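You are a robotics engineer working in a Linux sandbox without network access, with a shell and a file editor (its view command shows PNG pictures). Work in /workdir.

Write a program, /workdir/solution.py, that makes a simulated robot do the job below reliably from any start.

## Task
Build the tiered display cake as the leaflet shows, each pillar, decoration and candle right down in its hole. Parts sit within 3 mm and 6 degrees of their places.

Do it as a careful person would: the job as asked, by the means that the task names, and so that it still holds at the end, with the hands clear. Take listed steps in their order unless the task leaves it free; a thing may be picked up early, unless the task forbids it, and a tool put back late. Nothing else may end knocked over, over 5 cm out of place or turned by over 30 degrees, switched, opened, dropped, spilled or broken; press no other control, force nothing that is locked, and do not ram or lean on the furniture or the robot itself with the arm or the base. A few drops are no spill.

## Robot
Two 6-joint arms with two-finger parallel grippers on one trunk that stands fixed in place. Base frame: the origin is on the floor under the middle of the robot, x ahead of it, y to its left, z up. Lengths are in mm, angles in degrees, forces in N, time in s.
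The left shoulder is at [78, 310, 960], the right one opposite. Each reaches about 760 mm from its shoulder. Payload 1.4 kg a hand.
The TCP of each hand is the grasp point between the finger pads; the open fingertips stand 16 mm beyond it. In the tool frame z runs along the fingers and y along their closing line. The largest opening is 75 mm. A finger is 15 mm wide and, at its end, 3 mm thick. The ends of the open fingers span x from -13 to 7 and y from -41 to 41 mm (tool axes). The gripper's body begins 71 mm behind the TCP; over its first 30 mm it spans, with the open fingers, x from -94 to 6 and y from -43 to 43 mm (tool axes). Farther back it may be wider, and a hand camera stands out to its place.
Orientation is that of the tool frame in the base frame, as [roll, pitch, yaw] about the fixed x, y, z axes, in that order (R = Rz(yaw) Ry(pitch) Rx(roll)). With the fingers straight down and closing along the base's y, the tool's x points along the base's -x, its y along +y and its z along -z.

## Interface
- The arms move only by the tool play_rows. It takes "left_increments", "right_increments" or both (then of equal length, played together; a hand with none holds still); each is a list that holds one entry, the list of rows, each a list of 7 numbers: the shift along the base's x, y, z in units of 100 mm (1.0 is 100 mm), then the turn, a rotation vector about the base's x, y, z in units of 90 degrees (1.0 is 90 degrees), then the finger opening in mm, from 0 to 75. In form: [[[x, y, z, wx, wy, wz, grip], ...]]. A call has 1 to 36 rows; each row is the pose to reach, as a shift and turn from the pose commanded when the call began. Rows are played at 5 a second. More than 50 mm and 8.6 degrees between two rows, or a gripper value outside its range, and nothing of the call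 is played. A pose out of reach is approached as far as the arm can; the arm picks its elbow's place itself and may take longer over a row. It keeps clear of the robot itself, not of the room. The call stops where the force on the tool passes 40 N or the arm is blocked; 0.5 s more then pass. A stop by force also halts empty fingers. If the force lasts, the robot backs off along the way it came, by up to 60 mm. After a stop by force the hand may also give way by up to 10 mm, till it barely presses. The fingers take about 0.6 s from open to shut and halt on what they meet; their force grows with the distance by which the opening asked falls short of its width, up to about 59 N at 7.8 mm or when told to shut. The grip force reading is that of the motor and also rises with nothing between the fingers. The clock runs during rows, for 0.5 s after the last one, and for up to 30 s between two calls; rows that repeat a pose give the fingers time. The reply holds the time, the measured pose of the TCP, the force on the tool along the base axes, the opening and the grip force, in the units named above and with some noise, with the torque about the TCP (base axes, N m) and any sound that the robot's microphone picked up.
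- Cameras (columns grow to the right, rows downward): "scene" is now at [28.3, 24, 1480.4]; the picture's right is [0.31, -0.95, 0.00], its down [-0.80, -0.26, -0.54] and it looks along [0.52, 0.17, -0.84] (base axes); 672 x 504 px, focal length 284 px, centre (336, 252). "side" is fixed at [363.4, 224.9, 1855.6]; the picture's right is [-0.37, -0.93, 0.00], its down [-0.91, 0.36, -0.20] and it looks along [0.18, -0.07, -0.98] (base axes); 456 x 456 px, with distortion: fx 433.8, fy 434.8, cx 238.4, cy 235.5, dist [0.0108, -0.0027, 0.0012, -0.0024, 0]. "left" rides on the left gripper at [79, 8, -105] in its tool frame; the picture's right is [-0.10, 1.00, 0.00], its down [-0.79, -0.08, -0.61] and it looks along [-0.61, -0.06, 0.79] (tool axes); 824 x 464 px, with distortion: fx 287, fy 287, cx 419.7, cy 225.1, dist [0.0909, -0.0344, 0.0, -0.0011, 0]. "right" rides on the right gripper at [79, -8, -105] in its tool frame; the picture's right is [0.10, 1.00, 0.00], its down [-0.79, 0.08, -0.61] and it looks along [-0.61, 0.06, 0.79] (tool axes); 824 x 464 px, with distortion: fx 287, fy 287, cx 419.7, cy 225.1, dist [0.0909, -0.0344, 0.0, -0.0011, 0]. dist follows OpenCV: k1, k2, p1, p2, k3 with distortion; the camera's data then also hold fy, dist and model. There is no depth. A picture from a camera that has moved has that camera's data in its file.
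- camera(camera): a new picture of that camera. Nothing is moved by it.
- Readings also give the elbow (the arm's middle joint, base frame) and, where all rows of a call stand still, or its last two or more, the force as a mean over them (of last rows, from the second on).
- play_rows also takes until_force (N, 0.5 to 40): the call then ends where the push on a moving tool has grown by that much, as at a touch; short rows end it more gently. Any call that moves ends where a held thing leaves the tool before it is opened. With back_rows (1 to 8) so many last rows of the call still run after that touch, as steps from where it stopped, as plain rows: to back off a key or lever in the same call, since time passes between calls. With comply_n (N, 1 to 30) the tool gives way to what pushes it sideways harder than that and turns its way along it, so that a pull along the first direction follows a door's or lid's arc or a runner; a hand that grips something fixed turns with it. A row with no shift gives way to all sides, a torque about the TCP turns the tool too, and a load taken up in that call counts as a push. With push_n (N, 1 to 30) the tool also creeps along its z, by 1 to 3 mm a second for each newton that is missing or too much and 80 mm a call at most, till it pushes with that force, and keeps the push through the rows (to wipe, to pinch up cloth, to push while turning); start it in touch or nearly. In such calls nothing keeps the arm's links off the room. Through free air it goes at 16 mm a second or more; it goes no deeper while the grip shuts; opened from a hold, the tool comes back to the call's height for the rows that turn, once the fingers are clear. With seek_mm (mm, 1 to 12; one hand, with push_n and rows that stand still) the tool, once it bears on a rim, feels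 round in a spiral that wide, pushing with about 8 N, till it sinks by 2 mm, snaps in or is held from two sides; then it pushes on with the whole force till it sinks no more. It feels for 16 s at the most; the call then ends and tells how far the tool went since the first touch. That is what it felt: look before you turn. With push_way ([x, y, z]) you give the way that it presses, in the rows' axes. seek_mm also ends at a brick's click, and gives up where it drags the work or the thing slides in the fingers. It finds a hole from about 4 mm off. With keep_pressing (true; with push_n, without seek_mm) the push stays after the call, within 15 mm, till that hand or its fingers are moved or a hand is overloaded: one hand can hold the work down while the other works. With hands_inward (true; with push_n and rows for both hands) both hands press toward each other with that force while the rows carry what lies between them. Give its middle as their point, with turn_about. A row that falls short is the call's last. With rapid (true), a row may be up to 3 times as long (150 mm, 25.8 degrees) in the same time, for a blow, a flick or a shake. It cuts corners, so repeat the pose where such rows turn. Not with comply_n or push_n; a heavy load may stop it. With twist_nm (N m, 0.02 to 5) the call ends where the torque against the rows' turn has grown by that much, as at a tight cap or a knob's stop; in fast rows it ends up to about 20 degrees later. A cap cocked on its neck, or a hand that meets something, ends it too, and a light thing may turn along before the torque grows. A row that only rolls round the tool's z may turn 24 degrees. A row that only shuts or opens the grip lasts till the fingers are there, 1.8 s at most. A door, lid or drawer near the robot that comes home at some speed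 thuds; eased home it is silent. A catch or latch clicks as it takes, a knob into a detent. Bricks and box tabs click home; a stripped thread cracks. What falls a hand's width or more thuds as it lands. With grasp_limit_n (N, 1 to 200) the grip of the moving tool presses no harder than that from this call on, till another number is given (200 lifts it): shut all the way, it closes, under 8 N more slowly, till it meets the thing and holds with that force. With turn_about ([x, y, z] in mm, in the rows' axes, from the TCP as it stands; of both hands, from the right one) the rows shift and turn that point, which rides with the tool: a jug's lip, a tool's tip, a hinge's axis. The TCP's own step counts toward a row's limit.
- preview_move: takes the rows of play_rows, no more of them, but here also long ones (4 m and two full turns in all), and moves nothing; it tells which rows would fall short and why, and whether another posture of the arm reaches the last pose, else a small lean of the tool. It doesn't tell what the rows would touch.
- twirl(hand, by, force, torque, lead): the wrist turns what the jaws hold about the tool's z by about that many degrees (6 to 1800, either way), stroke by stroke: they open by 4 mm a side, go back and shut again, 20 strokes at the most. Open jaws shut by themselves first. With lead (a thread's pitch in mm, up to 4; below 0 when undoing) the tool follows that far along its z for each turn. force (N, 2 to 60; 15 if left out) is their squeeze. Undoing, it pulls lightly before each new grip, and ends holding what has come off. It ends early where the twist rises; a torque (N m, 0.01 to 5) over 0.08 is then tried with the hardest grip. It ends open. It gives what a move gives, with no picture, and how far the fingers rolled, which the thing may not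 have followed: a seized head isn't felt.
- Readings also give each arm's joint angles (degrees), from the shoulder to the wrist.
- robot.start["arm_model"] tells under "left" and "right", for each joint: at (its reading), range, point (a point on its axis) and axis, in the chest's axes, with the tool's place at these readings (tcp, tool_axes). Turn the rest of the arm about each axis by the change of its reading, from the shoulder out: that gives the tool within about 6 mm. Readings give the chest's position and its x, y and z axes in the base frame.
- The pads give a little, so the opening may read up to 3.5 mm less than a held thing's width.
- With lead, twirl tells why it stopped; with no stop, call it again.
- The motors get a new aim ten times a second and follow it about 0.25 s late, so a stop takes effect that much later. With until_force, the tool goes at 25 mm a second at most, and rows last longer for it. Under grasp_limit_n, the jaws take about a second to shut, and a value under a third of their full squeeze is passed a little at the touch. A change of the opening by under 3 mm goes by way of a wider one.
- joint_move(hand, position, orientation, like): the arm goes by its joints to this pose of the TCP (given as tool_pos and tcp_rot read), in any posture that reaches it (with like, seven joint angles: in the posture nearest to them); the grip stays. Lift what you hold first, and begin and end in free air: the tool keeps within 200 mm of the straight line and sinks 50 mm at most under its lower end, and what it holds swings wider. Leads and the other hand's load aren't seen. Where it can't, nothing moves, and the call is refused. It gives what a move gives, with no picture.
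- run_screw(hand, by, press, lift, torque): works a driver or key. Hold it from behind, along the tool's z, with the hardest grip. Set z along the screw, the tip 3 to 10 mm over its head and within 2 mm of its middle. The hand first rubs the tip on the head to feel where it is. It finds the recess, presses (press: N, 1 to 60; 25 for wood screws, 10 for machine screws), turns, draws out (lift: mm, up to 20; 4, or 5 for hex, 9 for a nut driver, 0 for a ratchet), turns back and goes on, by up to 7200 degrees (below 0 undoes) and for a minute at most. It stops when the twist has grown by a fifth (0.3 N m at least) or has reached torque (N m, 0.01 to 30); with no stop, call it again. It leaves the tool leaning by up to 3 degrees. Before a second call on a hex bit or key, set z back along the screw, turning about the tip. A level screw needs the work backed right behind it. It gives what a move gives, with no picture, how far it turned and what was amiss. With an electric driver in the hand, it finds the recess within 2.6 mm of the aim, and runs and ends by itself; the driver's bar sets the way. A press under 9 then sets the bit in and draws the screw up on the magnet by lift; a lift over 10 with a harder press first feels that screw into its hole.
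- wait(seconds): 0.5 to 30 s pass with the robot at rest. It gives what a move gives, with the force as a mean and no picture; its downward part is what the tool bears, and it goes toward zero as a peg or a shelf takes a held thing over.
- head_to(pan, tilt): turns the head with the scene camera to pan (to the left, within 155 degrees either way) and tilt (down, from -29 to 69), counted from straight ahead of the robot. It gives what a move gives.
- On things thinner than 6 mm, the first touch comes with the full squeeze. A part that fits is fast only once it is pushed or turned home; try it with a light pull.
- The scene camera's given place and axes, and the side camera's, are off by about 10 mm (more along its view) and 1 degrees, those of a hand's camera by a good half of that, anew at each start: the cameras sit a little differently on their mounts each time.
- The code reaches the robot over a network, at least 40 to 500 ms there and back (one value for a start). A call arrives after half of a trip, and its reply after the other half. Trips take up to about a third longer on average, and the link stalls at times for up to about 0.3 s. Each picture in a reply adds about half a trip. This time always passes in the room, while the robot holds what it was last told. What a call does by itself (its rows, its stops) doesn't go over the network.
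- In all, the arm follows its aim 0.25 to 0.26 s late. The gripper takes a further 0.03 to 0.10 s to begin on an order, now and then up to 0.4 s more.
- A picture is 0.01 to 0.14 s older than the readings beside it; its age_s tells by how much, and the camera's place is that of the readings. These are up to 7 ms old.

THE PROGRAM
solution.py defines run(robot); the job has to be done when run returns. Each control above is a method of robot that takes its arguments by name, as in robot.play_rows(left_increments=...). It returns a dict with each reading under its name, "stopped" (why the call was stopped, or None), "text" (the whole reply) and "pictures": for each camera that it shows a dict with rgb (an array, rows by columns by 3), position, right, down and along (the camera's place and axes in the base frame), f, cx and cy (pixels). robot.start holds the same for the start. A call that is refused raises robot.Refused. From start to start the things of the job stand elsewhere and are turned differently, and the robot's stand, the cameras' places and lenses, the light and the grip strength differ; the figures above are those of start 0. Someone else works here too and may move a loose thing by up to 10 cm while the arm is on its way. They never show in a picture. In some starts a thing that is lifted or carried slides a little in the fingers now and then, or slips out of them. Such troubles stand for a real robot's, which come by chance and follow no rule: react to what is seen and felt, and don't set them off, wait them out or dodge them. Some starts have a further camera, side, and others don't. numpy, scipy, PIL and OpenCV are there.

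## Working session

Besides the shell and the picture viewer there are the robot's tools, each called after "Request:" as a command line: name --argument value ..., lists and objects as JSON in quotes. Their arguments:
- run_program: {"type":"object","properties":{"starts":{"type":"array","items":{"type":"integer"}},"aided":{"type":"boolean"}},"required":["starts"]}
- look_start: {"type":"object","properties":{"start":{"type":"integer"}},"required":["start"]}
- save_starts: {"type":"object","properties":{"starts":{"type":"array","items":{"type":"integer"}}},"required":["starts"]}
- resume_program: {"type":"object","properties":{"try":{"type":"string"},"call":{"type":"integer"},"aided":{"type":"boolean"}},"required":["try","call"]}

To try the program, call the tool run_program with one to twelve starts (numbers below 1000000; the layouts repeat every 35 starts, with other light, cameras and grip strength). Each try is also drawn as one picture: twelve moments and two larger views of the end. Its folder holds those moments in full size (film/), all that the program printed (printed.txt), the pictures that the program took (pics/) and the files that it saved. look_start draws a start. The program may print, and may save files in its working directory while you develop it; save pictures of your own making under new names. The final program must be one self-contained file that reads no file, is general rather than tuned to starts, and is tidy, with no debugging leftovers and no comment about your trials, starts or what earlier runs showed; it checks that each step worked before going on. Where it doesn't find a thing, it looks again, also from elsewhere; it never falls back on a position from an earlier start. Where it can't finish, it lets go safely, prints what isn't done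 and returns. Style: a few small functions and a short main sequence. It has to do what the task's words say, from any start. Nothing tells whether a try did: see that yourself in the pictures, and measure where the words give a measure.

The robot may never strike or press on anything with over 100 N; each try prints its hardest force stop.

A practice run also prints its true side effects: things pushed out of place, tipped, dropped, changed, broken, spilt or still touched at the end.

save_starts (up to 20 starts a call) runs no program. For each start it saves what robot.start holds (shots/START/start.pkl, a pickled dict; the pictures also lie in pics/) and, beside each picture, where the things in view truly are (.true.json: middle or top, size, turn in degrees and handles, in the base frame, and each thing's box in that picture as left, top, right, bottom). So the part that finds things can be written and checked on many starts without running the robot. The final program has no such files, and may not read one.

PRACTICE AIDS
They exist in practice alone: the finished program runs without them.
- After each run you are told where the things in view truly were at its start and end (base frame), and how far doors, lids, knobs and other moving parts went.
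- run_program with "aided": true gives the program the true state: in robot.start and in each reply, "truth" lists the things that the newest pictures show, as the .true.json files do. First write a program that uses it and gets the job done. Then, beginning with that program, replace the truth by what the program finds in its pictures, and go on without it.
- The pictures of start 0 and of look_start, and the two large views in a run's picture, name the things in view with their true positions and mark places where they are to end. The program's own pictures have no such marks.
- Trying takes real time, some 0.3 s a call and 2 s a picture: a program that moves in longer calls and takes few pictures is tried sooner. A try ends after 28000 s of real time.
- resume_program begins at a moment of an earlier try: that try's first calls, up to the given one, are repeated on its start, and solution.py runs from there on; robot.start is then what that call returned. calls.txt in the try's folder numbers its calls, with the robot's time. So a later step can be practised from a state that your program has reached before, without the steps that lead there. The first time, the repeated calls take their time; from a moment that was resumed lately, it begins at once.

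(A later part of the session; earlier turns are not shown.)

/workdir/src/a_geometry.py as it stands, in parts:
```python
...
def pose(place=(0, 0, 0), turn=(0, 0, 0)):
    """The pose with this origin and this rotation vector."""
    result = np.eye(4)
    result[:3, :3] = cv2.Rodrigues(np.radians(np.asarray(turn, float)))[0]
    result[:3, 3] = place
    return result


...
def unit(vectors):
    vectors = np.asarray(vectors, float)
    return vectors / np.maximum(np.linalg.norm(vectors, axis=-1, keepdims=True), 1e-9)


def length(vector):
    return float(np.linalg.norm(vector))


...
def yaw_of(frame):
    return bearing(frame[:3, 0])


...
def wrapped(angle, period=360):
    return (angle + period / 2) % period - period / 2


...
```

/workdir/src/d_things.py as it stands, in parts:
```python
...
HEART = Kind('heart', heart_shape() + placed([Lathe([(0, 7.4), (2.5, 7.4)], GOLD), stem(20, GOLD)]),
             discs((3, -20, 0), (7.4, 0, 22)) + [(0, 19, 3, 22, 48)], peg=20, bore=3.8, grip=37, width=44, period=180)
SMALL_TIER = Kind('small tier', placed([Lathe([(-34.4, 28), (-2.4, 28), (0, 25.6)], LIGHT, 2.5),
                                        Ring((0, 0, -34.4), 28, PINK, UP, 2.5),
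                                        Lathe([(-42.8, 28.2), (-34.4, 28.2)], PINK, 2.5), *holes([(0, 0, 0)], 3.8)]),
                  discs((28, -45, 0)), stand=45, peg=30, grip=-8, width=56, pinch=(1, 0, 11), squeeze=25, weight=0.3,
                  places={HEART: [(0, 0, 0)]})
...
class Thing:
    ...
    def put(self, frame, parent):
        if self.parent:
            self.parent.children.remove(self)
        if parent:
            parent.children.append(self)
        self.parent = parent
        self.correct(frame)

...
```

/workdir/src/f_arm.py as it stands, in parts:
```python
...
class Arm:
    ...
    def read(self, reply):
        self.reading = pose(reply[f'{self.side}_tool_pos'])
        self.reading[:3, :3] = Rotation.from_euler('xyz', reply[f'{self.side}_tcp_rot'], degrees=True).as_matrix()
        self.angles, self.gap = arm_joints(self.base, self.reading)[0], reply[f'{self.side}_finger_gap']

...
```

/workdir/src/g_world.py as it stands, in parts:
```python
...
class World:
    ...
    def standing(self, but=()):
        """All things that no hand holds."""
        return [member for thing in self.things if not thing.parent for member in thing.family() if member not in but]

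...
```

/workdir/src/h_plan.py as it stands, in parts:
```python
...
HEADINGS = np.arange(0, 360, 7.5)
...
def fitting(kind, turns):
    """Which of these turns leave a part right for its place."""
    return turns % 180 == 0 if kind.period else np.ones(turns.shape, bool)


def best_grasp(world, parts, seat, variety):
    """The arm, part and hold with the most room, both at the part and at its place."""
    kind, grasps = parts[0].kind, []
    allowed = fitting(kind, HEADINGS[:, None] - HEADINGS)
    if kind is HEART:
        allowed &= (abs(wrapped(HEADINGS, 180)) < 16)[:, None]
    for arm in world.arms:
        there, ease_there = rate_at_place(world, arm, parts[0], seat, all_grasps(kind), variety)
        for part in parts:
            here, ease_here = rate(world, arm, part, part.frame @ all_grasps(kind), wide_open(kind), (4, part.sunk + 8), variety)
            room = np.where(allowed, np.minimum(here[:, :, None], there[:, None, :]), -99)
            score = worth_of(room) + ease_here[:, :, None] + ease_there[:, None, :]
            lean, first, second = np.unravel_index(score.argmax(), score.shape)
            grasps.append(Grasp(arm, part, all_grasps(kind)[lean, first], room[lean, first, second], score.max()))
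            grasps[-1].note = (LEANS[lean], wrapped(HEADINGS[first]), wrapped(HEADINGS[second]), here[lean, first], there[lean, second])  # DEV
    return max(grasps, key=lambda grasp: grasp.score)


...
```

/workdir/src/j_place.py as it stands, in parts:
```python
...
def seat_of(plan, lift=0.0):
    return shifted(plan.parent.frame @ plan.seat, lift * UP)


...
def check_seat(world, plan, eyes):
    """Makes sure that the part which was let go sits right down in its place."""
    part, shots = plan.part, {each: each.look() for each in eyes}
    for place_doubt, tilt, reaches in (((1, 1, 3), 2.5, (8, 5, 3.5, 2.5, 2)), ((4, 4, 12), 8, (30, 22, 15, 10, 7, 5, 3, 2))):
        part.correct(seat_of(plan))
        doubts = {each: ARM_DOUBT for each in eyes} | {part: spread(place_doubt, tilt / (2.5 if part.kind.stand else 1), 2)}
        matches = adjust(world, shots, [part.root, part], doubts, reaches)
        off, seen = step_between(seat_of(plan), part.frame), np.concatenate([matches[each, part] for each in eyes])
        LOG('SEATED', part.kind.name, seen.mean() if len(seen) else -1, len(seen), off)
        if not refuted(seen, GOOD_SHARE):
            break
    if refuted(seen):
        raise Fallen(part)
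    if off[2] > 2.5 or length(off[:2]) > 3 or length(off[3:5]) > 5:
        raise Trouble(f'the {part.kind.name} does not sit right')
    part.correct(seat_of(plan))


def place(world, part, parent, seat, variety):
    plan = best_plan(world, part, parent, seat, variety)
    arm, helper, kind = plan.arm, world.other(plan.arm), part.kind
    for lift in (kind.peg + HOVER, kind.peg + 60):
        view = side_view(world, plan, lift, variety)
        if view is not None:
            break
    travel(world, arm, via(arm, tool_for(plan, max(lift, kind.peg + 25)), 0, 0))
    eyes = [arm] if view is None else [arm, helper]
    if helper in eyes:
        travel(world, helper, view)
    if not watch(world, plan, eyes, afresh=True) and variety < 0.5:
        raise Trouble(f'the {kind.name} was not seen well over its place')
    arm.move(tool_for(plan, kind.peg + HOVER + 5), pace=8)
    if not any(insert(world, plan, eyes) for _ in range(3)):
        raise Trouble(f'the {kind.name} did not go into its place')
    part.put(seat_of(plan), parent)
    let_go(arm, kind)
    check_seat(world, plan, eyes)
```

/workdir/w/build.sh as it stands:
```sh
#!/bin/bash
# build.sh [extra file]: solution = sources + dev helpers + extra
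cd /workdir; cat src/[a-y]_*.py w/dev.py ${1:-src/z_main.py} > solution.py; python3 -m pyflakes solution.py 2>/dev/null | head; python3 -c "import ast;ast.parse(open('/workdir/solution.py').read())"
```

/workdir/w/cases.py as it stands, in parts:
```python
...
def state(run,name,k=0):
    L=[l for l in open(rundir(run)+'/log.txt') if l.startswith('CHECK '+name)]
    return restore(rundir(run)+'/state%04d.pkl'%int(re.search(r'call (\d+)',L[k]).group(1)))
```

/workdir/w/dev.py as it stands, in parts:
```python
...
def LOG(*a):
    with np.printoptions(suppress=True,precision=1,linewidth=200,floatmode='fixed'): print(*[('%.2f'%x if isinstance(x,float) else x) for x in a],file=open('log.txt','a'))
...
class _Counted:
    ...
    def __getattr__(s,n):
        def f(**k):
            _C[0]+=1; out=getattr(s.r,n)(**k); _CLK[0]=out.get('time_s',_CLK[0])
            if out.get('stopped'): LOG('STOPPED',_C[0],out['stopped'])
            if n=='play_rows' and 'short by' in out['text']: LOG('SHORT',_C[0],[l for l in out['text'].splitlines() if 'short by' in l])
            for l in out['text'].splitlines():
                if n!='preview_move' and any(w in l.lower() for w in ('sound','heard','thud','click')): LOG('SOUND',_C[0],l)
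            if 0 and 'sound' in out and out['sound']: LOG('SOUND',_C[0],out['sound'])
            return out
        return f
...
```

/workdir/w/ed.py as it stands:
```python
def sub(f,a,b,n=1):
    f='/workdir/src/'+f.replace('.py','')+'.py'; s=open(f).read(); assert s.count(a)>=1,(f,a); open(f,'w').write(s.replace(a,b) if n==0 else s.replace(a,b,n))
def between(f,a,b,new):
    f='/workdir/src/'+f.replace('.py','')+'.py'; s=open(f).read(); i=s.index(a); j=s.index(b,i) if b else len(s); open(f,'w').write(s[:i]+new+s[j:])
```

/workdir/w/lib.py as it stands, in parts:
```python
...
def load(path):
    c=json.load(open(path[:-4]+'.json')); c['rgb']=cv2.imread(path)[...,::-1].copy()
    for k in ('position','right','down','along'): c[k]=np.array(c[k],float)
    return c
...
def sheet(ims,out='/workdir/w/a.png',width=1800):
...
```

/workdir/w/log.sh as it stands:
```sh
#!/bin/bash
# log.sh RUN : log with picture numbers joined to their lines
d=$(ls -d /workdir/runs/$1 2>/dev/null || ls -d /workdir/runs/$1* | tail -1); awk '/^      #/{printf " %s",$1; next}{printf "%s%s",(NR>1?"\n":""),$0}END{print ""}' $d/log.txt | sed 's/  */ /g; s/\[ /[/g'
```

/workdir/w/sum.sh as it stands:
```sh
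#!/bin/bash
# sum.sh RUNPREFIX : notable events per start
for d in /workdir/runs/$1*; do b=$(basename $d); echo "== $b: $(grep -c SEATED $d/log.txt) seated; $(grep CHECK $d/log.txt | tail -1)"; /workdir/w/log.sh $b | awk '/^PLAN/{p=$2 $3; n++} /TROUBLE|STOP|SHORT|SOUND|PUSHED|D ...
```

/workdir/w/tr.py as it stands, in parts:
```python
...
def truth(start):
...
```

```bash
cd /workdir/w; cat > t.py <<'E'
from lib import *
best=[]
for f in glob.glob('/workdir/runs/00*/pics/*left.json')+glob.glob('/workdir/runs/00*/pics/*right.json')+glob.glob('/workdir/runs/033*/pics/*right.json'):
    if 'true' in f: continue
    c=json.load(open(f)); p=np.array(c['position']); al=np.array(c['along']); v=np.array([820,190,880])-p
    best.append((length(v)/max(0.05,(unit(v)@al))**3,f[:-5]+'.png'))
best.sort(); print(best[:6])
ims=[cv2.resize(cv2.imread(f)[::-1,::-1],None,fx=1.8,fy=1.8,interpolation=cv2.INTER_CUBIC) for _,f in best[:1]]
sheet(ims)
E
python3 t.py
```

```text
[(np.float64(408.18079709602205), '/workdir/runs/033_start57/pics/463_right.png'), (np.float64(424.6532151744599), '/workdir/runs/033_start65/pics/432_right.png'), (np.float64(432.45959377919525), '/workdir/runs/033_start57/pics/470_right.png'), (np.float64(440.73842938882143), '/workdir/runs/033_start57/pics/465_right.png'), (np.float64(445.3324799256219), '/workdir/runs/033_start65/pics/438_right.png'), (np.float64(456.47979463058374), '/workdir/runs/033_start65/pics/434_right.png')]
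```

View /workdir/w/a.png

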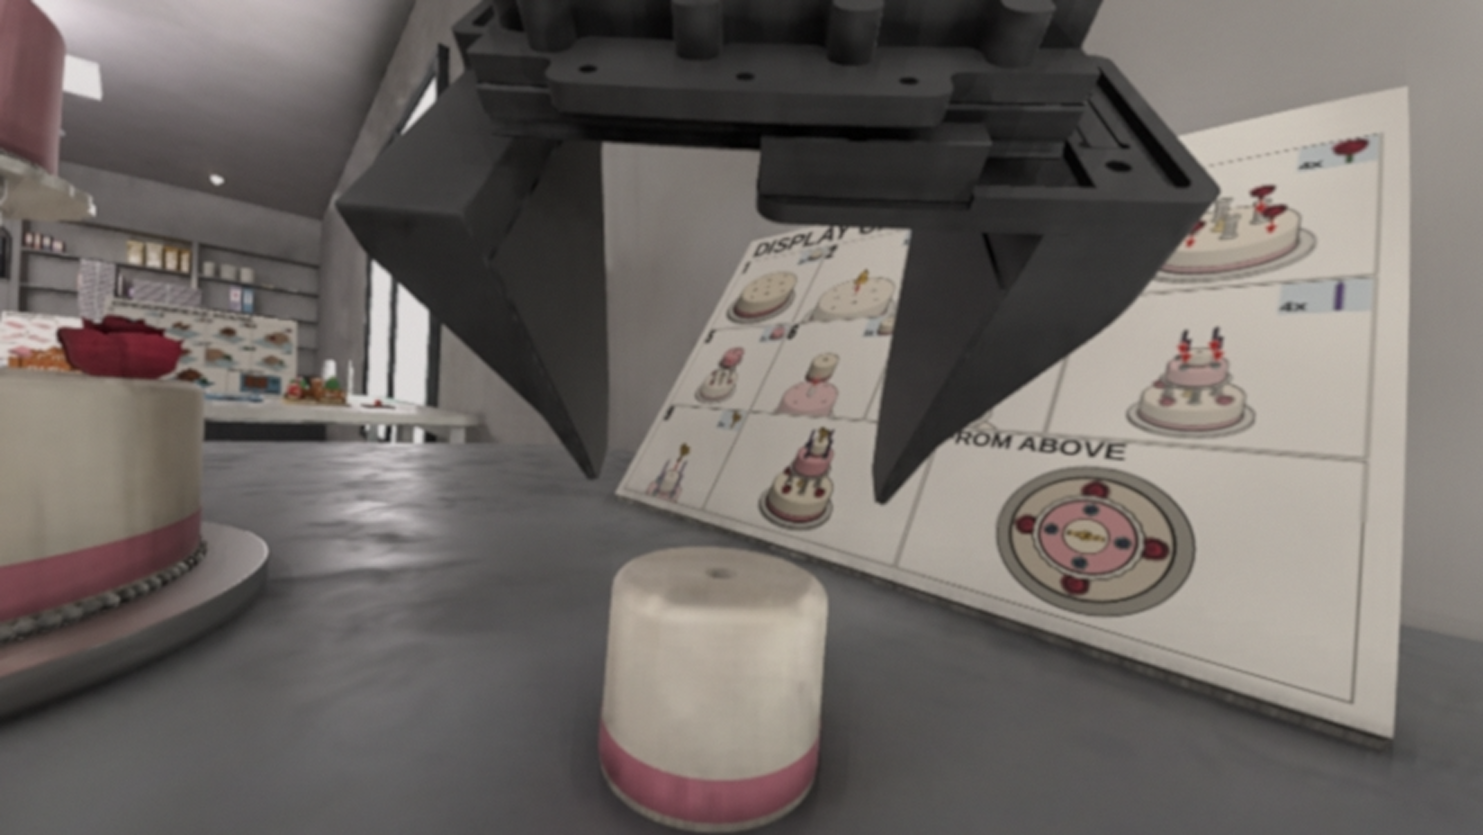

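```bash
cd /workdir/w; cat > t.py <<'E'
from ed import *
sub('j_place',"    part.put(seat_of(plan), parent)","    plan.seat = seat\n    part.put(seat_of(plan), parent)")
sub('h_plan',"""        allowed &= (abs(wrapped(HEADINGS, 180)) < 16)[:, None]""","""        allowed &= fitting(kind, HEADINGS)[:, None]     # gripped square, it lines itself up between the pads""")
sub('j_place',"tilt / (2.5 if part.kind.stand else 1), 2)}","tilt / (2.5 if part.kind.stand else 1), 4)}")
E
python3 t.py; ./build.sh; cat > t.py <<'E'
from cases import *
for s in (57,58,63,64,65,66,67,68,69):
    W=state('033_start%d'%s,'candle call',3); h=[t for t in W.standing() if t.kind is HEART]; sm=[t for t in W.standing() if t.kind is SMALL_TIER][0]; y=yaw_of(sm.local); sm.local=pose((0,0,45))
    g=best_grasp(W,h,sm.frame,0); print(s,'small tier yaw was %.0f'%y,g.arm.side,np.array(g.note),round(yaw_of(h[0].frame)))
E
python3 t.py
```

```text
57 small tier yaw was -7 left [40.    0.    0.   29.35 11.82] -4
58 small tier yaw was 37 left [40.    0.    0.   29.35 11.67] -5
63 small tier yaw was 22 left [25.    0.    0.   29.72 12.56] -4
64 small tier yaw was -8 left [25.    0.    0.   29.72 12.92] -19
65 small tier yaw was 7 left [20.    0.    0.   30.   13.05] 1
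66 small tier yaw was 23 left [40.    0.    0.   29.35 12.24] 1
67 small tier yaw was -0 left [40.    0.    0.   29.35 11.92] 13
68 small tier yaw was 8 left [40.    0.    0.   29.35 11.52] 3
69 small tier yaw was -8 left [40.    0.    0.   29.35 13.07] -5
```

```bash
cd /workdir/w; python3 - <<'E'
s=open('dev.py').read()
s=s.replace("            if 0 and 'sound' in out and out['sound']: LOG('SOUND',_C[0],out['sound'])\n","            if out.get('truth'): print(repr((_C[0],k.get('camera'),out['truth'])),file=open('truth.txt','a'))\n")
open('dev.py','w').write(s)
E
./build.sh
```

```text
(no output)
```

Request:
run_program --starts '[60,61,62,63,64,68,70,71]' --aided true

```text
start 60: the program ran to its end; ended at 2166 s after 781 calls; force stops 0; side effects: none; picture: runs/034_start60/film.png
truly, at the start (base frame, mm): large cake tier middle [564.0, 171.0, 781.0], turned -97.0 degrees; cake pillar middle [485.0, 603.0, 796.0], turned -93.0 degrees; sugar rose middle [429.0, 606.0, 781.0], turned -93.0 degrees; candle holder middle [472.0, -214.0, 765.0], turned -90.0 degrees; cake candle middle [528.0, -214.0, 780.0], turned -90.0 degrees; cake pillar middle [483.0, 553.0, 796.0], turned -93.0 degrees; sugar rose middle [427.0, 556.0, 781.0], turned -93.0 degrees; candle holder middle [472.0, -164.0, 765.0], turned -90.0 degrees; cake candle middle [528.0, -164.0, 780.0], turned -90.0 degrees; cake pillar middle [481.0, 503.0, 796.0], turned -93.0 degrees; sugar rose middle [425.0, 506.0, 781.0], turned -93.0 degrees; candle holder middle [472.0, -114.0, 765.0], turned -90.0 degrees; cake candle middle [528.0, -114.0, 780.0], turned -90.0 degrees; cake pillar middle [479.0, 453.0, 796.0], turned -93.0 degrees; sugar rose middle [423.0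, 456.0, 781.0], turned -93.0 degrees; candle holder middle [472.0, -64.0, 765.0], turned -90.0 degrees
truly, at the end (base frame, mm): large cake tier middle [571.0, 163.0, 781.0], turned -104.0 degrees; cake pillar middle [547.0, 203.0, 836.0], turned -151.0 degrees; sugar rose middle [644.0, 145.0, 821.0], turned -141.0 degrees; candle holder middle [582.0, 205.0, 940.0], turned -125.0 degrees; cake candle middle [530.0, 174.0, 977.0], turned -74.0 degrees; cake pillar middle [530.0, 138.0, 836.0], turned -168.0 degrees; sugar rose middle [552.0, 89.0, 821.0], turned 129.0 degrees; candle holder middle [530.0, 174.0, 940.0], turned -59.0 degrees; cake candle middle [561.0, 122.0, 977.0], turned -29.0 degrees; cake pillar middle [610.0, 187.0, 836.0], turned -159.0 degrees; sugar rose middle [588.0, 236.0, 821.0], turned -51.0 degrees; candle holder middle [561.0, 122.0, 940.0], turned -29.0 degrees; cake candle middle [613.0, 154.0, 977.0], turned -90.0 degrees; cake pillar middle [595.0, 123.0, 836.0], turned -168.0 degrees; sugar rose middle [497.0, 180.0, 821.0], turned -141.0 degrees; candle holder middle [613.0, 153.0, 940.0], turned -65.0 degrees

start 61: the program ran to its end; ended at 2076 s after 777 calls; force stops 0; side effects: none; picture: runs/034_start61/film.png
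truly, at the start (base frame, mm): large cake tier middle [613.0, 175.0, 781.0], turned -89.0 degrees; cake pillar middle [455.0, 608.0, 796.0], turned -79.0 degrees; sugar rose middle [401.0, 597.0, 781.0], turned -79.0 degrees; candle holder middle [415.0, -204.0, 765.0], turned -103.0 degrees; cake candle middle [470.0, -217.0, 780.0], turned -103.0 degrees; cake pillar middle [465.0, 559.0, 796.0], turned -79.0 degrees; sugar rose middle [410.0, 548.0, 781.0], turned -79.0 degrees; candle holder middle [426.0, -155.0, 765.0], turned -103.0 degrees; cake candle middle [481.0, -168.0, 780.0], turned -103.0 degrees; cake pillar middle [475.0, 510.0, 796.0], turned -79.0 degrees; sugar rose middle [420.0, 499.0, 781.0], turned -79.0 degrees; candle holder middle [437.0, -107.0, 765.0], turned -103.0 degrees; cake candle middle [492.0, -119.0, 780.0], turned -103.0 degrees; cake pillar middle [485.0, 461.0, 796.0], turned -79.0 degrees; sugar rose middle [430.0, 450.0, 781.0], turned -79.0 degrees; candle holder middle [448.0, -58.0, 765.0], turned -103.0 degrees
truly, at the end (base frame, mm): large cake tier middle [609.0, 171.0, 781.0], turned -91.0 degrees; cake pillar middle [576.0, 204.0, 836.0], turned -129.0 degrees; sugar rose middle [684.0, 170.0, 821.0], turned -130.0 degrees; candle holder middle [566.0, 171.0, 940.0], turned -46.0 degrees; cake candle middle [609.0, 213.0, 977.0], turned -135.0 degrees; cake pillar middle [574.0, 139.0, 836.0], turned -165.0 degrees; sugar rose middle [607.0, 95.0, 821.0], turned 147.0 degrees; candle holder middle [609.0, 214.0, 940.0], turned -131.0 degrees; cake candle middle [608.0, 129.0, 977.0], turned -140.0 degrees; cake pillar middle [642.0, 203.0, 836.0], turned -149.0 degrees; sugar rose middle [610.0, 246.0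, 821.0], turned -46.0 degrees; candle holder middle [608.0, 128.0, 940.0], turned -42.0 degrees; cake candle middle [651.0, 171.0, 977.0], turned -73.0 degrees; cake pillar middle [640.0, 137.0, 836.0], turned -165.0 degrees; sugar rose middle [532.0, 173.0, 821.0], turned -122.0 degrees; candle holder middle [651.0, 171.0, 940.0], turned -50.0 degrees

start 62: the program ran to its end; ended at 2423 s after 844 calls; force stops 0; side effects: none; picture: runs/034_start62/film.png
truly, at the start (base frame, mm): large cake tier middle [592.0, 186.0, 781.0], turned -88.0 degrees; cake pillar middle [458.0, 562.0, 796.0], turned -76.0 degrees; sugar rose middle [404.0, 548.0, 781.0], turned -76.0 degrees; candle holder middle [436.0, -250.0, 765.0], turned -96.0 degrees; cake candle middle [492.0, -256.0, 780.0], turned -96.0 degrees; cake pillar middle [470.0, 513.0, 796.0], turned -76.0 degrees; sugar rose middle [416.0, 499.0, 781.0], turned -76.0 degrees; candle holder middle [442.0, -201.0, 765.0], turned -96.0 degrees; cake candle middle [497.0, -206.0, 780.0], turned -96.0 degrees; cake pillar middle [483.0, 465.0, 796.0], turned -76.0 degrees; sugar rose middle [429.0, 451.0, 781.0], turned -76.0 degrees; candle holder middle [447.0, -151.0, 765.0], turned -96.0 degrees; cake candle middle [503.0, -157.0, 780.0], turned -96.0 degrees; cake pillar middle [495.0, 417.0, 796.0], turned -76.0 degrees; sugar rose middle [441.0, 403.0, 781.0], turned -76.0 degrees; candle holder middle [452.0, -101.0, 765.0], turned -96.0 degrees
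truly, at the end (base frame, mm): large cake tier middle [603.0, 174.0, 781.0], turned -90.0 degrees; cake pillar middle [570.0, 206.0, 836.0], turned -128.0 degrees; sugar rose middle [678.0, 173.0, 821.0], turned -128.0 degrees; candle holder middle [560.0, 175.0, 940.0], turned -44.0 degrees; cake candle middle [602.0, 131.0, 977.0], turned -23.0 degrees; cake pillar middle [569.0, 141.0, 836.0], turned -177.0 degrees; sugar rose middle [603.0, 249.0, 821.0], turned -180.0 degrees; candle holder middle [602.0, 131.0, 940.0], turned -16.0 degrees; cake candle middle [560.0, 174.0, 977.0], turned -61.0 degrees; cake pillar middle [635.0, 206.0, 836.0], turned -165.0 degrees; sugar rose middle [526.0, 173.0, 821.0], turned -128.0 degrees; candle holder middle [604.0, 217.0, 940.0], turned -136.0 degrees; cake candle middle [603.0, 216.0, 977.0], turned -135.0 degrees; cake pillar middle [635.0, 140.0, 836.0], turned -177.0 degrees; sugar rose middle [602.0, 98.0, 821.0], turned -135.0 degrees; candle holder middle [645.0, 172.0, 940.0], turned -47.0 degrees

start 63: the program ran to its end; ended at 2267 s after 839 calls; force stops 0; side effects: none; picture: runs/034_start63/film.png
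truly, at the start (base frame, mm): large cake tier middle [562.0, 153.0, 781.0], turned -94.0 degrees; cake pillar middle [508.0, 577.0, 796.0], turned -90.0 degrees; sugar rose middle [452.0, 577.0, 781.0], turned -90.0 degrees; candle holder middle [408.0, -246.0, 765.0], turned -95.0 degrees; cake candle middle [464.0, -250.0, 780.0], turned -95.0 degrees; cake pillar middle [508.0, 527.0, 796.0], turned -90.0 degrees; sugar rose middle [452.0, 527.0, 781.0], turned -90.0 degrees; candle holder middle [413.0, -196.0, 765.0], turned -95.0 degrees; cake candle middle [468.0, -200.0, 780.0], turned -95.0 degrees; cake pillar middle [508.0, 477.0, 796.0], turned -90.0 degrees; sugar rose middle [452.0, 477.0, 781.0], turned -90.0 degrees; candle holder middle [417.0, -146.0, 765.0], turned -95.0 degrees; cake candle middle [473.0, -151.0, 780.0], turned -95.0 degrees; cake pillar middle [508.0, 427.0, 796.0], turned -90.0 degrees; sugar rose middle [452.0, 427.0, 781.0], turned -90.0 degrees; candle holder middle [421.0, -96.0, 765.0], turned -95.0 degrees
truly, at the end (base frame, mm): large cake tier middle [577.0, 144.0, 781.0], turned -103.0 degrees; cake pillar middle [552.0, 183.0, 836.0], turned -141.0 degrees; sugar rose middle [651.0, 127.0, 821.0], turned -141.0 degrees; candle holder middle [535.0, 153.0, 940.0], turned -54.0 degrees; cake candle middle [568.0, 103.0, 977.0], turned -28.0 degrees; cake pillar middle [538.0, 119.0, 836.0], turned -172.0 degrees; sugar rose middle [560.0, 70.0, 821.0], turned 129.0 degrees; candle holder middle [586.0, 186.0, 940.0], turned -133.0 degrees; cake candle middle [535.0, 153.0, 977.0], turned -57.0 degrees; cake pillar middle [616.0, 169.0, 836.0], turned -160.0 degrees; sugar rose middle [593.0, 218.0, 821.0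], turned -50.0 degrees; candle holder middle [568.0, 103.0, 940.0], turned -39.0 degrees; cake candle middle [586.0, 186.0, 977.0], turned -133.0 degrees; cake pillar middle [602.0, 105.0, 836.0], turned -157.0 degrees; sugar rose middle [503.0, 161.0, 821.0], turned -132.0 degrees; candle holder middle [619.0, 136.0, 940.0], turned -61.0 degrees

start 64: the program ran to its end; ended at 2334 s after 856 calls; force stops 0; side effects: none; picture: runs/034_start64/film.png
truly, at the start (base frame, mm): large cake tier middle [571.0, 169.0, 781.0], turned -88.0 degrees; cake pillar middle [467.0, 549.0, 796.0], turned -93.0 degrees; sugar rose middle [411.0, 552.0, 781.0], turned -93.0 degrees; candle holder middle [392.0, -221.0, 765.0], turned -111.0 degrees; cake candle middle [444.0, -240.0, 780.0], turned -111.0 degrees; cake pillar middle [465.0, 499.0, 796.0], turned -93.0 degrees; sugar rose middle [409.0, 502.0, 781.0], turned -93.0 degrees; candle holder middle [409.0, -174.0, 765.0], turned -111.0 degrees; cake candle middle [462.0, -193.0, 780.0], turned -111.0 degrees; cake pillar middle [462.0, 449.0, 796.0], turned -93.0 degrees; sugar rose middle [406.0, 452.0, 781.0], turned -93.0 degrees; candle holder middle [427.0, -127.0, 765.0], turned -111.0 degrees; cake candle middle [479.0, -147.0, 780.0], turned -111.0 degrees; cake pillar middle [460.0, 400.0, 796.0], turned -93.0 degrees; sugar rose middle [404.0, 402.0, 781.0], turned -93.0 degrees; candle holder middle [444.0, -80.0, 765.0], turned -111.0 degrees
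truly, at the end (base frame, mm): large cake tier middle [585.0, 155.0, 781.0], turned -84.0 degrees; cake pillar middle [549.0, 185.0, 836.0], turned -143.0 degrees; sugar rose middle [660.0, 163.0, 821.0], turned -129.0 degrees; candle holder middle [543.0, 150.0, 940.0], turned -39.0 degrees; cake candle middle [590.0, 113.0, 977.0], turned -25.0 degrees; cake pillar middle [556.0, 119.0, 836.0], turned -151.0 degrees; sugar rose middle [592.0, 80.0, 821.0], turned 149.0 degrees; candle holder middle [581.0, 198.0, 940.0], turned -141.0 degrees; cake candle middle [581.0, 194.0, 977.0], turned -141.0 degrees; cake pillar middle [614.0, 191.0, 836.0], turned -143.0 degrees; sugar rose middle [577.0, 231.0, 821.0], turned -32.0 degrees; candle holder middle [590.0, 113.0, 940.0], turned -39.0 degrees; cake candle middle [629.0, 160.0, 977.0], turned -67.0 degrees; cake pillar middle [621.0, 126.0, 836.0], turned -153.0 degrees; sugar rose middle [509.0, 148.0, 821.0], turned -128.0 degrees; candle holder middle [629.0, 160.0, 940.0], turned -52.0 degrees

start 68: the program ran to its end; ended at 2745 s after 859 calls; force stops 0; side effects: none; picture: runs/034_start68/film.png
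truly, at the start (base frame, mm): large cake tier middle [574.0, 156.0, 781.0], turned -86.0 degrees; cake pillar middle [558.0, 549.0, 796.0], turned -91.0 degrees; sugar rose middle [502.0, 550.0, 781.0], turned -91.0 degrees; candle holder middle [475.0, -259.0, 765.0], turned -89.0 degrees; cake candle middle [531.0, -258.0, 780.0], turned -89.0 degrees; cake pillar middle [558.0, 499.0, 796.0], turned -91.0 degrees; sugar rose middle [502.0, 500.0, 781.0], turned -91.0 degrees; candle holder middle [474.0, -209.0, 765.0], turned -89.0 degrees; cake candle middle [530.0, -208.0, 780.0], turned -89.0 degrees; cake pillar middle [557.0, 449.0, 796.0], turned -91.0 degrees; sugar rose middle [501.0, 450.0, 781.0], turned -91.0 degrees; candle holder middle [473.0, -159.0, 765.0], turned -89.0 degrees; cake candle middle [529.0, -158.0, 780.0], turned -89.0 degrees; cake pillar middle [556.0, 399.0, 796.0], turned -91.0 degrees; sugar rose middle [500.0, 400.0, 781.0], turned -91.0 degrees; candle holder middle [472.0, -109.0, 765.0], turned -89.0 degrees
truly, at the end (base frame, mm): large cake tier middle [561.0, 145.0, 781.0], turned -86.0 degrees; cake pillar middle [526.0, 175.0, 836.0], turned -123.0 degrees; sugar rose middle [636.0, 151.0, 821.0], turned 176.0 degrees; candle holder middle [565.0, 101.0, 940.0], turned -3.0 degrees; cake candle middle [565.0, 101.0, 977.0], turned -17.0 degrees; cake pillar middle [531.0, 109.0, 836.0], turned -172.0 degrees; sugar rose middle [566.0, 69.0, 821.0], turned 146.0 degrees; candle holder middle [519.0, 141.0, 940.0], turned -41.0 degrees; cake candle middle [519.0, 141.0, 977.0], turned -80.0 degrees; cake pillar middle [592.0, 180.0, 836.0], turned -155.0 degrees; sugar rose middle [555.0, 220.0, 821.0], turned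 170.0 degrees; candle holder middle [559.0, 187.0, 940.0], turned -127.0 degrees; cake candle middle [605.0, 147.0, 977.0], turned -56.0 degrees; cake pillar middle [597.0, 115.0, 836.0], turned -163.0 degrees; sugar rose middle [485.0, 140.0, 821.0], turned -124.0 degrees; candle holder middle [605.0, 147.0, 940.0], turned -41.0 degrees

start 70: the program ran to its end; ended at 1207 s after 433 calls; force stops 0; side effects: none; picture: runs/034_start70/film.png
truly, at the start (base frame, mm): large cake tier middle [548.0, 180.0, 781.0], turned -94.0 degrees; cake pillar middle [504.0, 609.0, 796.0], turned -92.0 degrees; sugar rose middle [448.0, 611.0, 781.0], turned -92.0 degrees; candle holder middle [478.0, -231.0, 765.0], turned -91.0 degrees; cake candle middle [534.0, -232.0, 780.0], turned -91.0 degrees; cake pillar middle [503.0, 559.0, 796.0], turned -92.0 degrees; sugar rose middle [447.0, 561.0, 781.0], turned -92.0 degrees; candle holder middle [479.0, -181.0, 765.0], turned -91.0 degrees; cake candle middle [535.0, -182.0, 780.0], turned -91.0 degrees; cake pillar middle [501.0, 509.0, 796.0], turned -92.0 degrees; sugar rose middle [445.0, 511.0, 781.0], turned -92.0 degrees; candle holder middle [480.0, -131.0, 765.0], turned -91.0 degrees; cake candle middle [536.0, -132.0, 780.0], turned -91.0 degrees; cake pillar middle [500.0, 459.0, 796.0], turned -92.0 degrees; sugar rose middle [444.0, 461.0, 781.0], turned -92.0 degrees; candle holder middle [481.0, -81.0, 765.0], turned -91.0 degrees
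truly, at the end (base frame, mm): large cake tier middle [452.0, 191.0, 781.0], turned -94.0 degrees; cake pillar middle [422.0, 225.0, 836.0], turned -144.0 degrees; sugar rose middle [457.0, 267.0, 821.0], turned 176.0 degrees; candle holder middle [478.0, -231.0, 765.0], turned -91.0 degrees; cake candle middle [534.0, -232.0, 780.0], turned -91.0 degrees; cake pillar middle [417.0, 159.0, 836.0], turned -161.0 degrees; sugar rose middle [528.0, 186.0, 821.0], turned -144.0 degrees; candle holder middle [479.0, -181.0, 765.0], turned -91.0 degrees; cake candle middle [535.0, -182.0, 780.0], turned -91.0 degrees; cake pillar middle [487.0, 221.0, 836.0], turned -142.0 degrees; sugar rose middle [447.0, 116.0, 821.0], turned 131.0 degrees; candle holder middle [480.0, -131.0, 765.0], turned -91.0 degrees; cake candle middle [536.0, -132.0, 780.0], turned -91.0 degrees; cake pillar middle [483.0, 155.0, 836.0], turned -155.0 degrees; sugar rose middle [376.0, 195.0, 821.0], turned -130.0 degrees; candle holder middle [481.0, -81.0, 765.0], turned -91.0 degrees
Not done: the small tier is not where it was
Not on the cake: 1 x small tier
Not on the cake: 4 x candle holder
Not on the cake: 4 x candle
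Not on the cake: 1 x heart

start 71: the program ran to its end; ended at 2020 s after 775 calls; force stops 0; side effects: none; picture: runs/034_start71/film.png
truly, at the start (base frame, mm): large cake tier middle [583.0, 167.0, 781.0], turned -95.0 degrees; cake pillar middle [486.0, 543.0, 796.0], turned -88.0 degrees; sugar rose middle [430.0, 541.0, 781.0], turned -88.0 degrees; candle holder middle [464.0, -245.0, 765.0], turned -91.0 degrees; cake candle middle [520.0, -246.0, 780.0], turned -91.0 degrees; cake pillar middle [488.0, 493.0, 796.0], turned -88.0 degrees; sugar rose middle [432.0, 491.0, 781.0], turned -88.0 degrees; candle holder middle [465.0, -195.0, 765.0], turned -91.0 degrees; cake candle middle [521.0, -196.0, 780.0], turned -91.0 degrees; cake pillar middle [490.0, 443.0, 796.0], turned -88.0 degrees; sugar rose middle [434.0, 441.0, 781.0], turned -88.0 degrees; candle holder middle [466.0, -145.0, 765.0], turned -91.0 degrees; cake candle middle [522.0, -146.0, 780.0], turned -91.0 degrees; cake pillar middle [491.0, 393.0, 796.0], turned -88.0 degrees; sugar rose middle [435.0, 391.0, 781.0], turned -88.0 degrees; candle holder middle [467.0, -95.0, 765.0], turned -91.0 degrees
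truly, at the end (base frame, mm): large cake tier middle [586.0, 166.0, 781.0], turned -94.0 degrees; cake pillar middle [555.0, 201.0, 836.0], turned -140.0 degrees; sugar rose middle [661.0, 160.0, 821.0], turned -133.0 degrees; candle holder middle [544.0, 169.0, 940.0], turned -45.0 degrees; cake candle middle [544.0, 169.0, 977.0], turned -90.0 degrees; cake pillar middle [550.0, 136.0, 836.0], turned -165.0 degrees; sugar rose middle [580.0, 91.0, 821.0], turned 137.0 degrees; candle holder middle [590.0, 209.0, 940.0], turned -129.0 degrees; cake candle middle [583.0, 123.0, 977.0], turned -19.0 degrees; cake pillar middle [621.0, 196.0, 836.0], turned -162.0 degrees; sugar rose middle [591.0, 242.0, 821.0], turned -42.0 degrees; candle holder middle [583.0, 123.0, 940.0], turned -28.0 degrees; cake candle middle [590.0, 208.0, 977.0], turned -125.0 degrees; cake pillar middle [616.0, 131.0, 836.0], turned -164.0 degrees; sugar rose middle [510.0, 171.0, 821.0], turned -132.0 degrees; candle holder middle [629.0, 162.0, 940.0], turned -49.0 degrees
```

```bash
cd /workdir/w; ./sum.sh 034 16 | grep -v "DRAWN\|PUSHED"; cat > fin.py <<'E'
"""fin.py RUNPREFIX: last true poses of tiers and heart against the large tier"""
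import glob,sys,numpy as np
for d in sorted(glob.glob('/workdir/runs/%s*'%sys.argv[1])):
    last={}
    try: L=open(d+'/truth.txt').read().splitlines()
    except: continue
    for l in L:
        c,cam,T=eval(l); T=T if isinstance(T,list) else T.get('things',T)
        for t in T:
            if not any(w in t['name'] for w in('pillar','rose','candle')): last[t['name']]=(c,t['centre'],t['yaw'],t['tilt'])
    print(d[-2:],*['\n   %s %s'%(k,v) for k,v in last.items() if 'rack' not in k and 'leaf' not in k])
E
python3 fin.py 034_start6[01]
```

```text
== 034_start60: 20 seated; CHECK END call 781 sim 2166.10 real 2409 cpu 339
 4 pillarleft: NOTE moving [0.7 2.5 1.3]
 12 smalltier: TROUBLE the small tier is not where it was
 13 smalltier: TROUBLE the small tier is not where it was
 17 candleholder: NOTE moving [-0.4 -0.0 -2.5]
 19 candleholder: NOTE moving [0.1 1.9 1.6]
== 034_start61: 20 seated; CHECK END call 777 sim 2076.30 real 2338 cpu 347
 5 pillarleft: NOTE moving [0.0 2.5 0.4]
 10 roseleft: NOTE moving [1.1 2.4 1.3]
 14 smalltier: NOTE moving [-0.9 0.1 -2.7]
 14 smalltier: NOTE moving [2.3 -1.2 0.4]
 14 smalltier: NOTE moving [2.3 -1.0 0.1]
 20 candleleft: NOTE moving [1.3 2.2 0.8]
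 21 candleleft: NOTE moving [0.6 1.9 1.6]
 23 candleleft: NOTE moving [0.5 2.4 1.3]
== 034_start62: 20 seated; CHECK END call 844 sim 2423.00 real 2684 cpu 374
 5 pillarleft: NOTE moving [-1.0 -0.4 -2.4]
 7 roseleft: NOTE moving [-1.4 -1.0 -3.0]
 12 smalltier: TROUBLE the small tier is not where it was
 13 smalltier: NOTE moving [1.0 -1.1 2.1]
 15 candleholder: NOTE moving [-0.5 -0.0 -2.5]
 18 candleholder: NOTE moving [-0.6 -0.3 -2.7]
 19 candleleft: TROUBLE the large tier is not where it was
 21 candleleft: NOTE moving [-2.2 -0.4 2.1]
 23 heartleft: NOTE moving [-0.4 0.2 -2.7]
== 034_start63: 20 seated; CHECK END call 839 sim 2267.20 real 2487 cpu 342
 2 bellleft: NOTE moving [-1.5 0.7 -2.8]
 4 pillarleft: NOTE moving [1.7 1.9 0.6]
 5 pillarleft: NOTE moving [1.2 2.3 0.4]
 6 pillarleft: NOTE moving [1.2 2.3 0.1]
 7 roseleft: NOTE moving [-1.3 0.4 -2.3]
 8 roseleft: NOTE moving [-1.6 -0.2 -2.1]
 9 roseleft: NOTE moving [0.7 2.4 0.1]
 14 smalltier: NOTE moving [0.8 2.1 -1.3]
 19 candleholder: NOTE moving [-1.0 0.9 -2.3]
== 034_start64: 20 seated; CHECK END call 856 sim 2333.50 real 2778 cpu 386
 5 pillarleft: NOTE moving [1.8 2.0 -0.3]
 8 roseleft: NOTE moving [-0.3 0.4 -2.6]
 10 roseleft: NOTE moving [1.8 1.9 -0.1]
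 22 candleleft: NOTE moving [1.9 1.7 0.4]
 22 candleleft: TROUBLE the candle did not go into its place
 23 heartleft: NOTE moving [0.0 -0.2 -2.6]
== 034_start68: 20 seated; CHECK END call 859 sim 2745.00 real 2908 cpu 350
 7 roseleft: NOTE moving [-0.9 0.5 -2.4]
 9 roseleft: NOTE moving [1.2 2.1 0.6]
 14 candleholder: NOTE moving [2.0 1.4 0.8]
 19 candleright: NOTE moving [-0.6 -0.3 -2.7]
 22 candleright: NOTE moving [-1.0 -1.3 -2.3]
 23 heartleft: SHORT 850 ["left hand out of reach, approached as far as the arm can: row 14 (row 14: the arm would meet the robot's body; short by 11.0 mm and 1.0 degrees
 23 heartleft: TROUBLE the left hand found no free way
== 034_start70: 10 seated; CHECK END call 433 sim 1207.30 real 1303 cpu 212
 7 roseleft: NOTE moving [-1.6 -0.5 -2.1]
 13 smalltier: TROUBLE the small tier is not where it was
 14 smalltier: TROUBLE the small tier is not where it was
 15 smalltier: TROUBLE the small tier is not where it was
 16 smalltier: TROUBLE the small tier is not where it was
 17 smalltier: TROUBLE the small tier is not where it was
 18 smalltier: TROUBLE the small tier is not where it was
 19 smalltier: TROUBLE the small tier is not where it was
== 034_start71: 20 seated; CHECK END call 775 sim 2020.40 real 2317 cpu 337
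 2 bellleft: NOTE moving [-0.5 -0.8 -2.5]
 6 pillarleft: NOTE moving [1.9 1.7 0.2]
 7 roseleft: NOTE moving [-0.7 -0.6 -2.4]
 9 roseleft: NOTE moving [2.2 1.6 0.3]
 14 candleholder: NOTE moving [-0.6 0.5 -3.0]
 21 candleright: NOTE moving [-0.5 -2.4 -0.6]
 22 heartleft: SHORT 759 ["left hand out of reach, approached as far as the arm can: row 14 (row 14: the arm would meet the robot's body; short by 8.0 mm and 0.0 degrees)
 22 heartleft: TROUBLE the left hand found no free way
60 
   large cake tier (781, [571.0, 163.0, 781.0], -104.0, 0)
61 
   large cake tier (777, [609.0, 171.0, 781.0], -91.0, 0)
```

```bash
cd /workdir/w; sed -i 's/|NOTE\//|implaus\//' sum.sh; ./log.sh 034_start70 | grep -A16 -m1 "PLAN small" | grep -v "settle\| moved" | cut -c1-150; ./log.sh 034_start60 | grep -A12 -m1 "PLAN small" | grep -v "settle\| moved" | cut -c1-150; python3 - <<'E'
L=open('/workdir/runs/034_start60/truth.txt').read().splitlines()
import collections
print(len(L),collections.Counter(t['name'] for l in L for t in eval(l)[2]))
E
```

```text
PLAN small tier left [55.0 -30.0 -15.0 20.0 26.2] [664.9 -32.7 785.0]
 travel right [230.0 -530.0 1050.0] rise 0 0 spare 12.0 [30.0 30.0] 27
 travel left [596.2 5.2 974.1] rise 0 0 spare 3.0 [18.5 30.0] 13
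 sight left small tier [0.0 0.0 0.0 0.0 0.0 0.0] share 0.00 0 #134
TROUBLE the small tier is not where it was
CHECK trouble call 395 sim 1029.50 real 1178 cpu 192
 travel left [230.0 530.0 1050.0] rise 0 0 spare 0.6 [30.0 30.0] 29
 travel right [497.8 -97.7 1016.0] rise 0 0 spare 12.0 [30.0 30.0] 24
 sight right small tier [-16.8 -16.1 -0.6 -0.9 0.7 0.2] share 0.91 216
 travel right [230.0 -530.0 1050.0] rise 0 0 spare 12.0 [30.0 30.0] 24
PLAN small tier left [55.0 -45.0 -15.0 20.0 26.2] [650.9 -45.3 785.0]
 travel left [584.3 -4.3 974.1] rise 30 0 spare 7.8 [30.0 25.8] 30
 sight left small tier [0.0 0.0 0.0 0.0 0.0 0.0] share 0.00 0 #135
TROUBLE the small tier is not where it was
CHECK trouble call 401 sim 1057.60 real 1197 cpu 195
 travel left [230.0 530.0 1050.0] rise 30 0 spare 12.0 [25.2 30.0] 30
 travel right [487.8 -106.7 1016.0] rise 0 0 spare 12.0 [30.0 30.0] 23
PLAN small tier left [55.0 -75.0 -7.5 14.8 26.2] [603.0 -50.7 785.0]
 travel right [230.0 -530.0 1050.0] rise 0 0 spare 10.7 [30.0 28.7] 33
 travel left [541.7 -5.1 994.1] rise 0 0 spare 1.6 [20.7 30.0] 17
 sight left small tier [0.0 0.0 0.0 0.0 0.0 0.0] share 0.00 0 #126
TROUBLE the small tier is not where it was
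CHECK trouble call 387 sim 1075.10 real 1165 cpu 180
 travel left [230.0 530.0 1050.0] rise 0 0 spare 11.6 [30.0 30.0] 32
 travel right [434.3 -118.6 1018.6] rise 0 0 spare 10.4 [28.4 30.0] 22
 sight right small tier [4.1 -19.1 -3.2 -1.4 -0.1 0.5] share 0.90 214
 travel right [230.0 -530.0 1050.0] rise 0 0 spare 11.7 [30.0 29.7] 22
PLAN small tier left [45.0 -45.0 -15.0 12.9 26.1] [606.8 -64.1 785.0]
 travel left [543.4 -20.5 955.5] rise 30 0 spare 11.4 [30.0 30.0] 30
 sight left small tier [0.7 -9.3 2.2 -1.3 -0.0 -0.0] share 1.00 38
781 Counter({'cake pillar': 3124, 'sugar rose': 3124, 'candle holder': 3124, 'cake candle': 2343, 'large cake tier': 781})
```

```bash
cd /workdir/w; ./log.sh 034_start64 | awk '/^PLAN candle left/{n++} n>=5' | grep -v "settle\| moved\| try\|repeat\| sight\|travel" | cut -c1-170 | awk '/PLAN heart/{exit} {print}' | tail -52; python3 - <<'E'
L=open('/workdir/runs/034_start64/truth.txt').read().splitlines(); prev=None
for l in L[-150:]:
    c,cam,T=eval(l); r=[(t['centre'],t['tilt']) for t in T if t['name']=='cake candle'][0]
    if r!=prev: print(c,r,end='; ')
    prev=r
E
```

```text
707 ([455.0, 128.0, 977.0], 0); 726 ([455.0, 127.0, 977.0], 0); 737 ([455.0, 128.0, 977.0], 0); 742 ([455.0, 127.0, 977.0], 0); 744 ([455.0, 128.0, 977.0], 0); 751 ([456.0, 128.0, 977.0], 0); 785 ([456.0, 127.0, 977.0], 0); 846 ([508.0, 100.0, 977.0], 0); 852 ([590.0, 113.0, 977.0], 0); 
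```

```bash
cd /workdir/w; ./log.sh 034_start64 | awk '/^PLAN/{n++} n==22' | grep -v "settle\| moved\| try\|repeat\| sight\|travel\|POOR\|in hand" | cut -c1-170 | sed 's/[lr]\/large tier [^ ]* //g' | head -64; python3 - <<'E'
L=open('/workdir/runs/034_start64/truth.txt').read().splitlines(); prev=None
for l in L[-150:]:
    c,cam,T=eval(l); r=[(t['centre'],t['tilt']) for t in T if t['name']=='cake candle']
    r=[x for x in r if 1]
    if c in (760,770,780,790,800,810,820,830,856): print(c,r)
E
```

```text
PLAN candle left [40.0 -45.0 0.0 18.1 13.4] [489.1 -100.7 746.0]
 adjust l/low rack 0.90(298) l/candle 0.79(75) #250
 adjust l/low rack 0.81(404) l/candle 0.34(73) #251
 grasp miss [-0.2 0.8 1.8 0.1 0.2 0.1]
 gripped candle 7.00 [0.5 -0.5 0.3 -0.1 -0.2 -0.0] 16.60
 lifted 7.00 [0.0 -0.4 -3.0 -0.0 0.1 -0.1] [0.3 -0.2 -2.5]
SEATING 0 5.69 11.46 11.46
 side view 15.00 160 0.26
 adjust l/candle holder 1.00(60) l/candle 0.81(58) r/candle holder 0.82(60) r/candle 0.91(56) #252 #253
 tip [-7.1 -4.1 33.2] tilt [-0.0 2.7 1.0] True
 adjust l/candle holder 1.00(55) l/candle 0.84(58) r/candle holder 0.68(60) r/candle 0.98(56) #254 #255
 tip [-0.8 -0.1 13.5] tilt [0.7 1.5 0.1] True
 adjust l/candle holder 0.91(54) l/candle 0.87(46) r/candle holder 0.80(55) r/candle 0.90(42) #256 #257
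 tip [0.2 -0.5 6.6] tilt [1.4 2.0 0.0] True
 adjust l/candle holder 0.96(56) l/candle 0.87(46) r/candle holder 0.85(55) r/candle 1.00(42) #258 #259
 tip [0.2 -0.2 6.6] tilt [0.2 -0.8 -0.1] True
 adjust l/candle holder 0.96(56) l/candle 0.85(47) r/candle holder 0.85(54) r/candle 1.00(42) #260 #261
 tip [0.6 -0.2 6.5] tilt [0.0 -0.7 -0.0] True
 adjust l/candle holder 0.96(56) l/candle 0.82(60) r/candle holder 0.82(60) r/candle 0.98(55) #262 #263
 tip [0.2 -0.1 13.7] tilt [-0.3 0.7 0.2] True
NOTE moving [1.9 1.7 0.4]
 adjust l/candle holder 0.96(56) l/candle 0.85(47) r/candle holder 0.83(54) r/candle 1.00(42) #264 #265
 tip [0.4 -0.2 6.8] tilt [0.2 1.7 0.4] True
 adjust l/candle holder 0.96(56) l/candle 0.85(47) r/candle holder 0.76(55) r/candle 1.00(42) #266 #267
 tip [0.4 -0.0 6.8] tilt [-0.2 -0.7 0.0] True
 adjust l/candle holder 0.98(56) l/candle 0.84(49) r/candle holder 0.81(54) r/candle 1.00(43) #268 #269
 tip [0.8 -0.1 6.8] tilt [-0.3 -0.6 0.1] True
 adjust l/candle holder 0.95(56) l/candle 0.84(63) r/candle holder 0.75(60) r/candle 1.00(56) #270 #271
 tip [0.2 -0.0 13.8] tilt [0.1 0.5 0.3] True
 adjust l/candle holder 0.93(56) l/candle 0.84(50) r/candle holder 0.81(54) r/candle 1.00(43) #272 #273
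 tip [0.6 -0.6 6.4] tilt [0.2 1.4 0.3] True
 adjust l/candle holder 0.98(56) l/candle 0.84(50) r/candle holder 0.81(54) r/candle 1.00(43) #274 #275
 tip [0.7 -0.0 6.4] tilt [-0.5 -1.1 -0.0] True
 adjust l/candle holder 0.93(55) l/candle 0.83(52) r/candle holder 0.83(54) r/candle 0.91(43) #276 #277
 tip [1.3 -0.2 6.4] tilt [-0.2 0.7 0.3] True
TROUBLE the candle did not go into its place
CHECK trouble call 770 sim 2090.20 real 2485 cpu 348
SEATING 0 3.06 6.64 6.64
 side view 15.00 158 0.26
 adjust l/candle holder 0.98(55) l/candle 0.79(68) r/candle holder 0.52(61) r/candle 0.88(59) #278 #279
 tip [-3.4 -0.2 16.9] tilt [1.0 3.2 0.0] True
 adjust l/candle holder 0.89(56) l/candle 0.85(68) r/candle holder 0.70(61) r/candle 0.95(60) #280 #281
 tip [0.3 0.0 13.0] tilt [0.3 0.5 -0.2] True
 adjust l/candle holder 0.91(55) l/candle 0.83(53) r/candle holder 0.68(56) r/candle 1.00(42) #282 #283
 tip [0.4 -0.4 4.5] tilt [0.9 1.8 -0.3] True
 adjust l/candle holder 0.84(56) l/candle 0.83(53) r/candle holder 0.75(55) r/candle 1.00(44) #284 #285
 tip [0.9 -0.3 4.5] tilt [-0.3 -0.4 -0.2] True
 adjust l/candle holder 0.96(56) l/candle 0.83(53) r/candle holder 0.76(55) r/candle 1.00(43) #286 #287
 tip [0.9 -0.2 4.4] tilt [-0.6 -0.7 0.1] True
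 adjust l/candle 0.94(86) r/candle 0.97(79) #288 #289
SEATED candle 0.96 165 [0.3 -0.0 -1.0 -0.3 -0.0 0.0]
CHECK candle call 798 sim 2160.40 real 2604 cpu 360
760 [([456.0, 128.0, 977.0], 0), ([453.0, 210.0, 977.0], 9), ([498.0, 173.0, 977.0], 0)]
770 [([456.0, 128.0, 977.0], 0), ([453.0, 210.0, 977.0], 9), ([498.0, 173.0, 977.0], 0)]
780 [([456.0, 128.0, 977.0], 0), ([453.0, 210.0, 977.0], 9), ([498.0, 173.0, 977.0], 0)]
790 [([456.0, 127.0, 977.0], 0), ([453.0, 210.0, 977.0], 9), ([498.0, 173.0, 977.0], 0)]
800 [([456.0, 127.0, 977.0], 0), ([453.0, 210.0, 977.0], 9), ([498.0, 173.0, 977.0], 0)]
810 [([456.0, 127.0, 977.0], 0), ([453.0, 210.0, 977.0], 9), ([498.0, 173.0, 977.0], 0)]
820 [([456.0, 127.0, 977.0], 0), ([453.0, 210.0, 977.0], 9), ([498.0, 173.0, 977.0], 0)]
830 [([456.0, 127.0, 977.0], 0), ([453.0, 210.0, 977.0], 9), ([498.0, 173.0, 977.0], 0)]
856 [([590.0, 113.0, 977.0], 0), ([581.0, 194.0, 977.0], 10), ([629.0, 160.0, 977.0], 0)]
```

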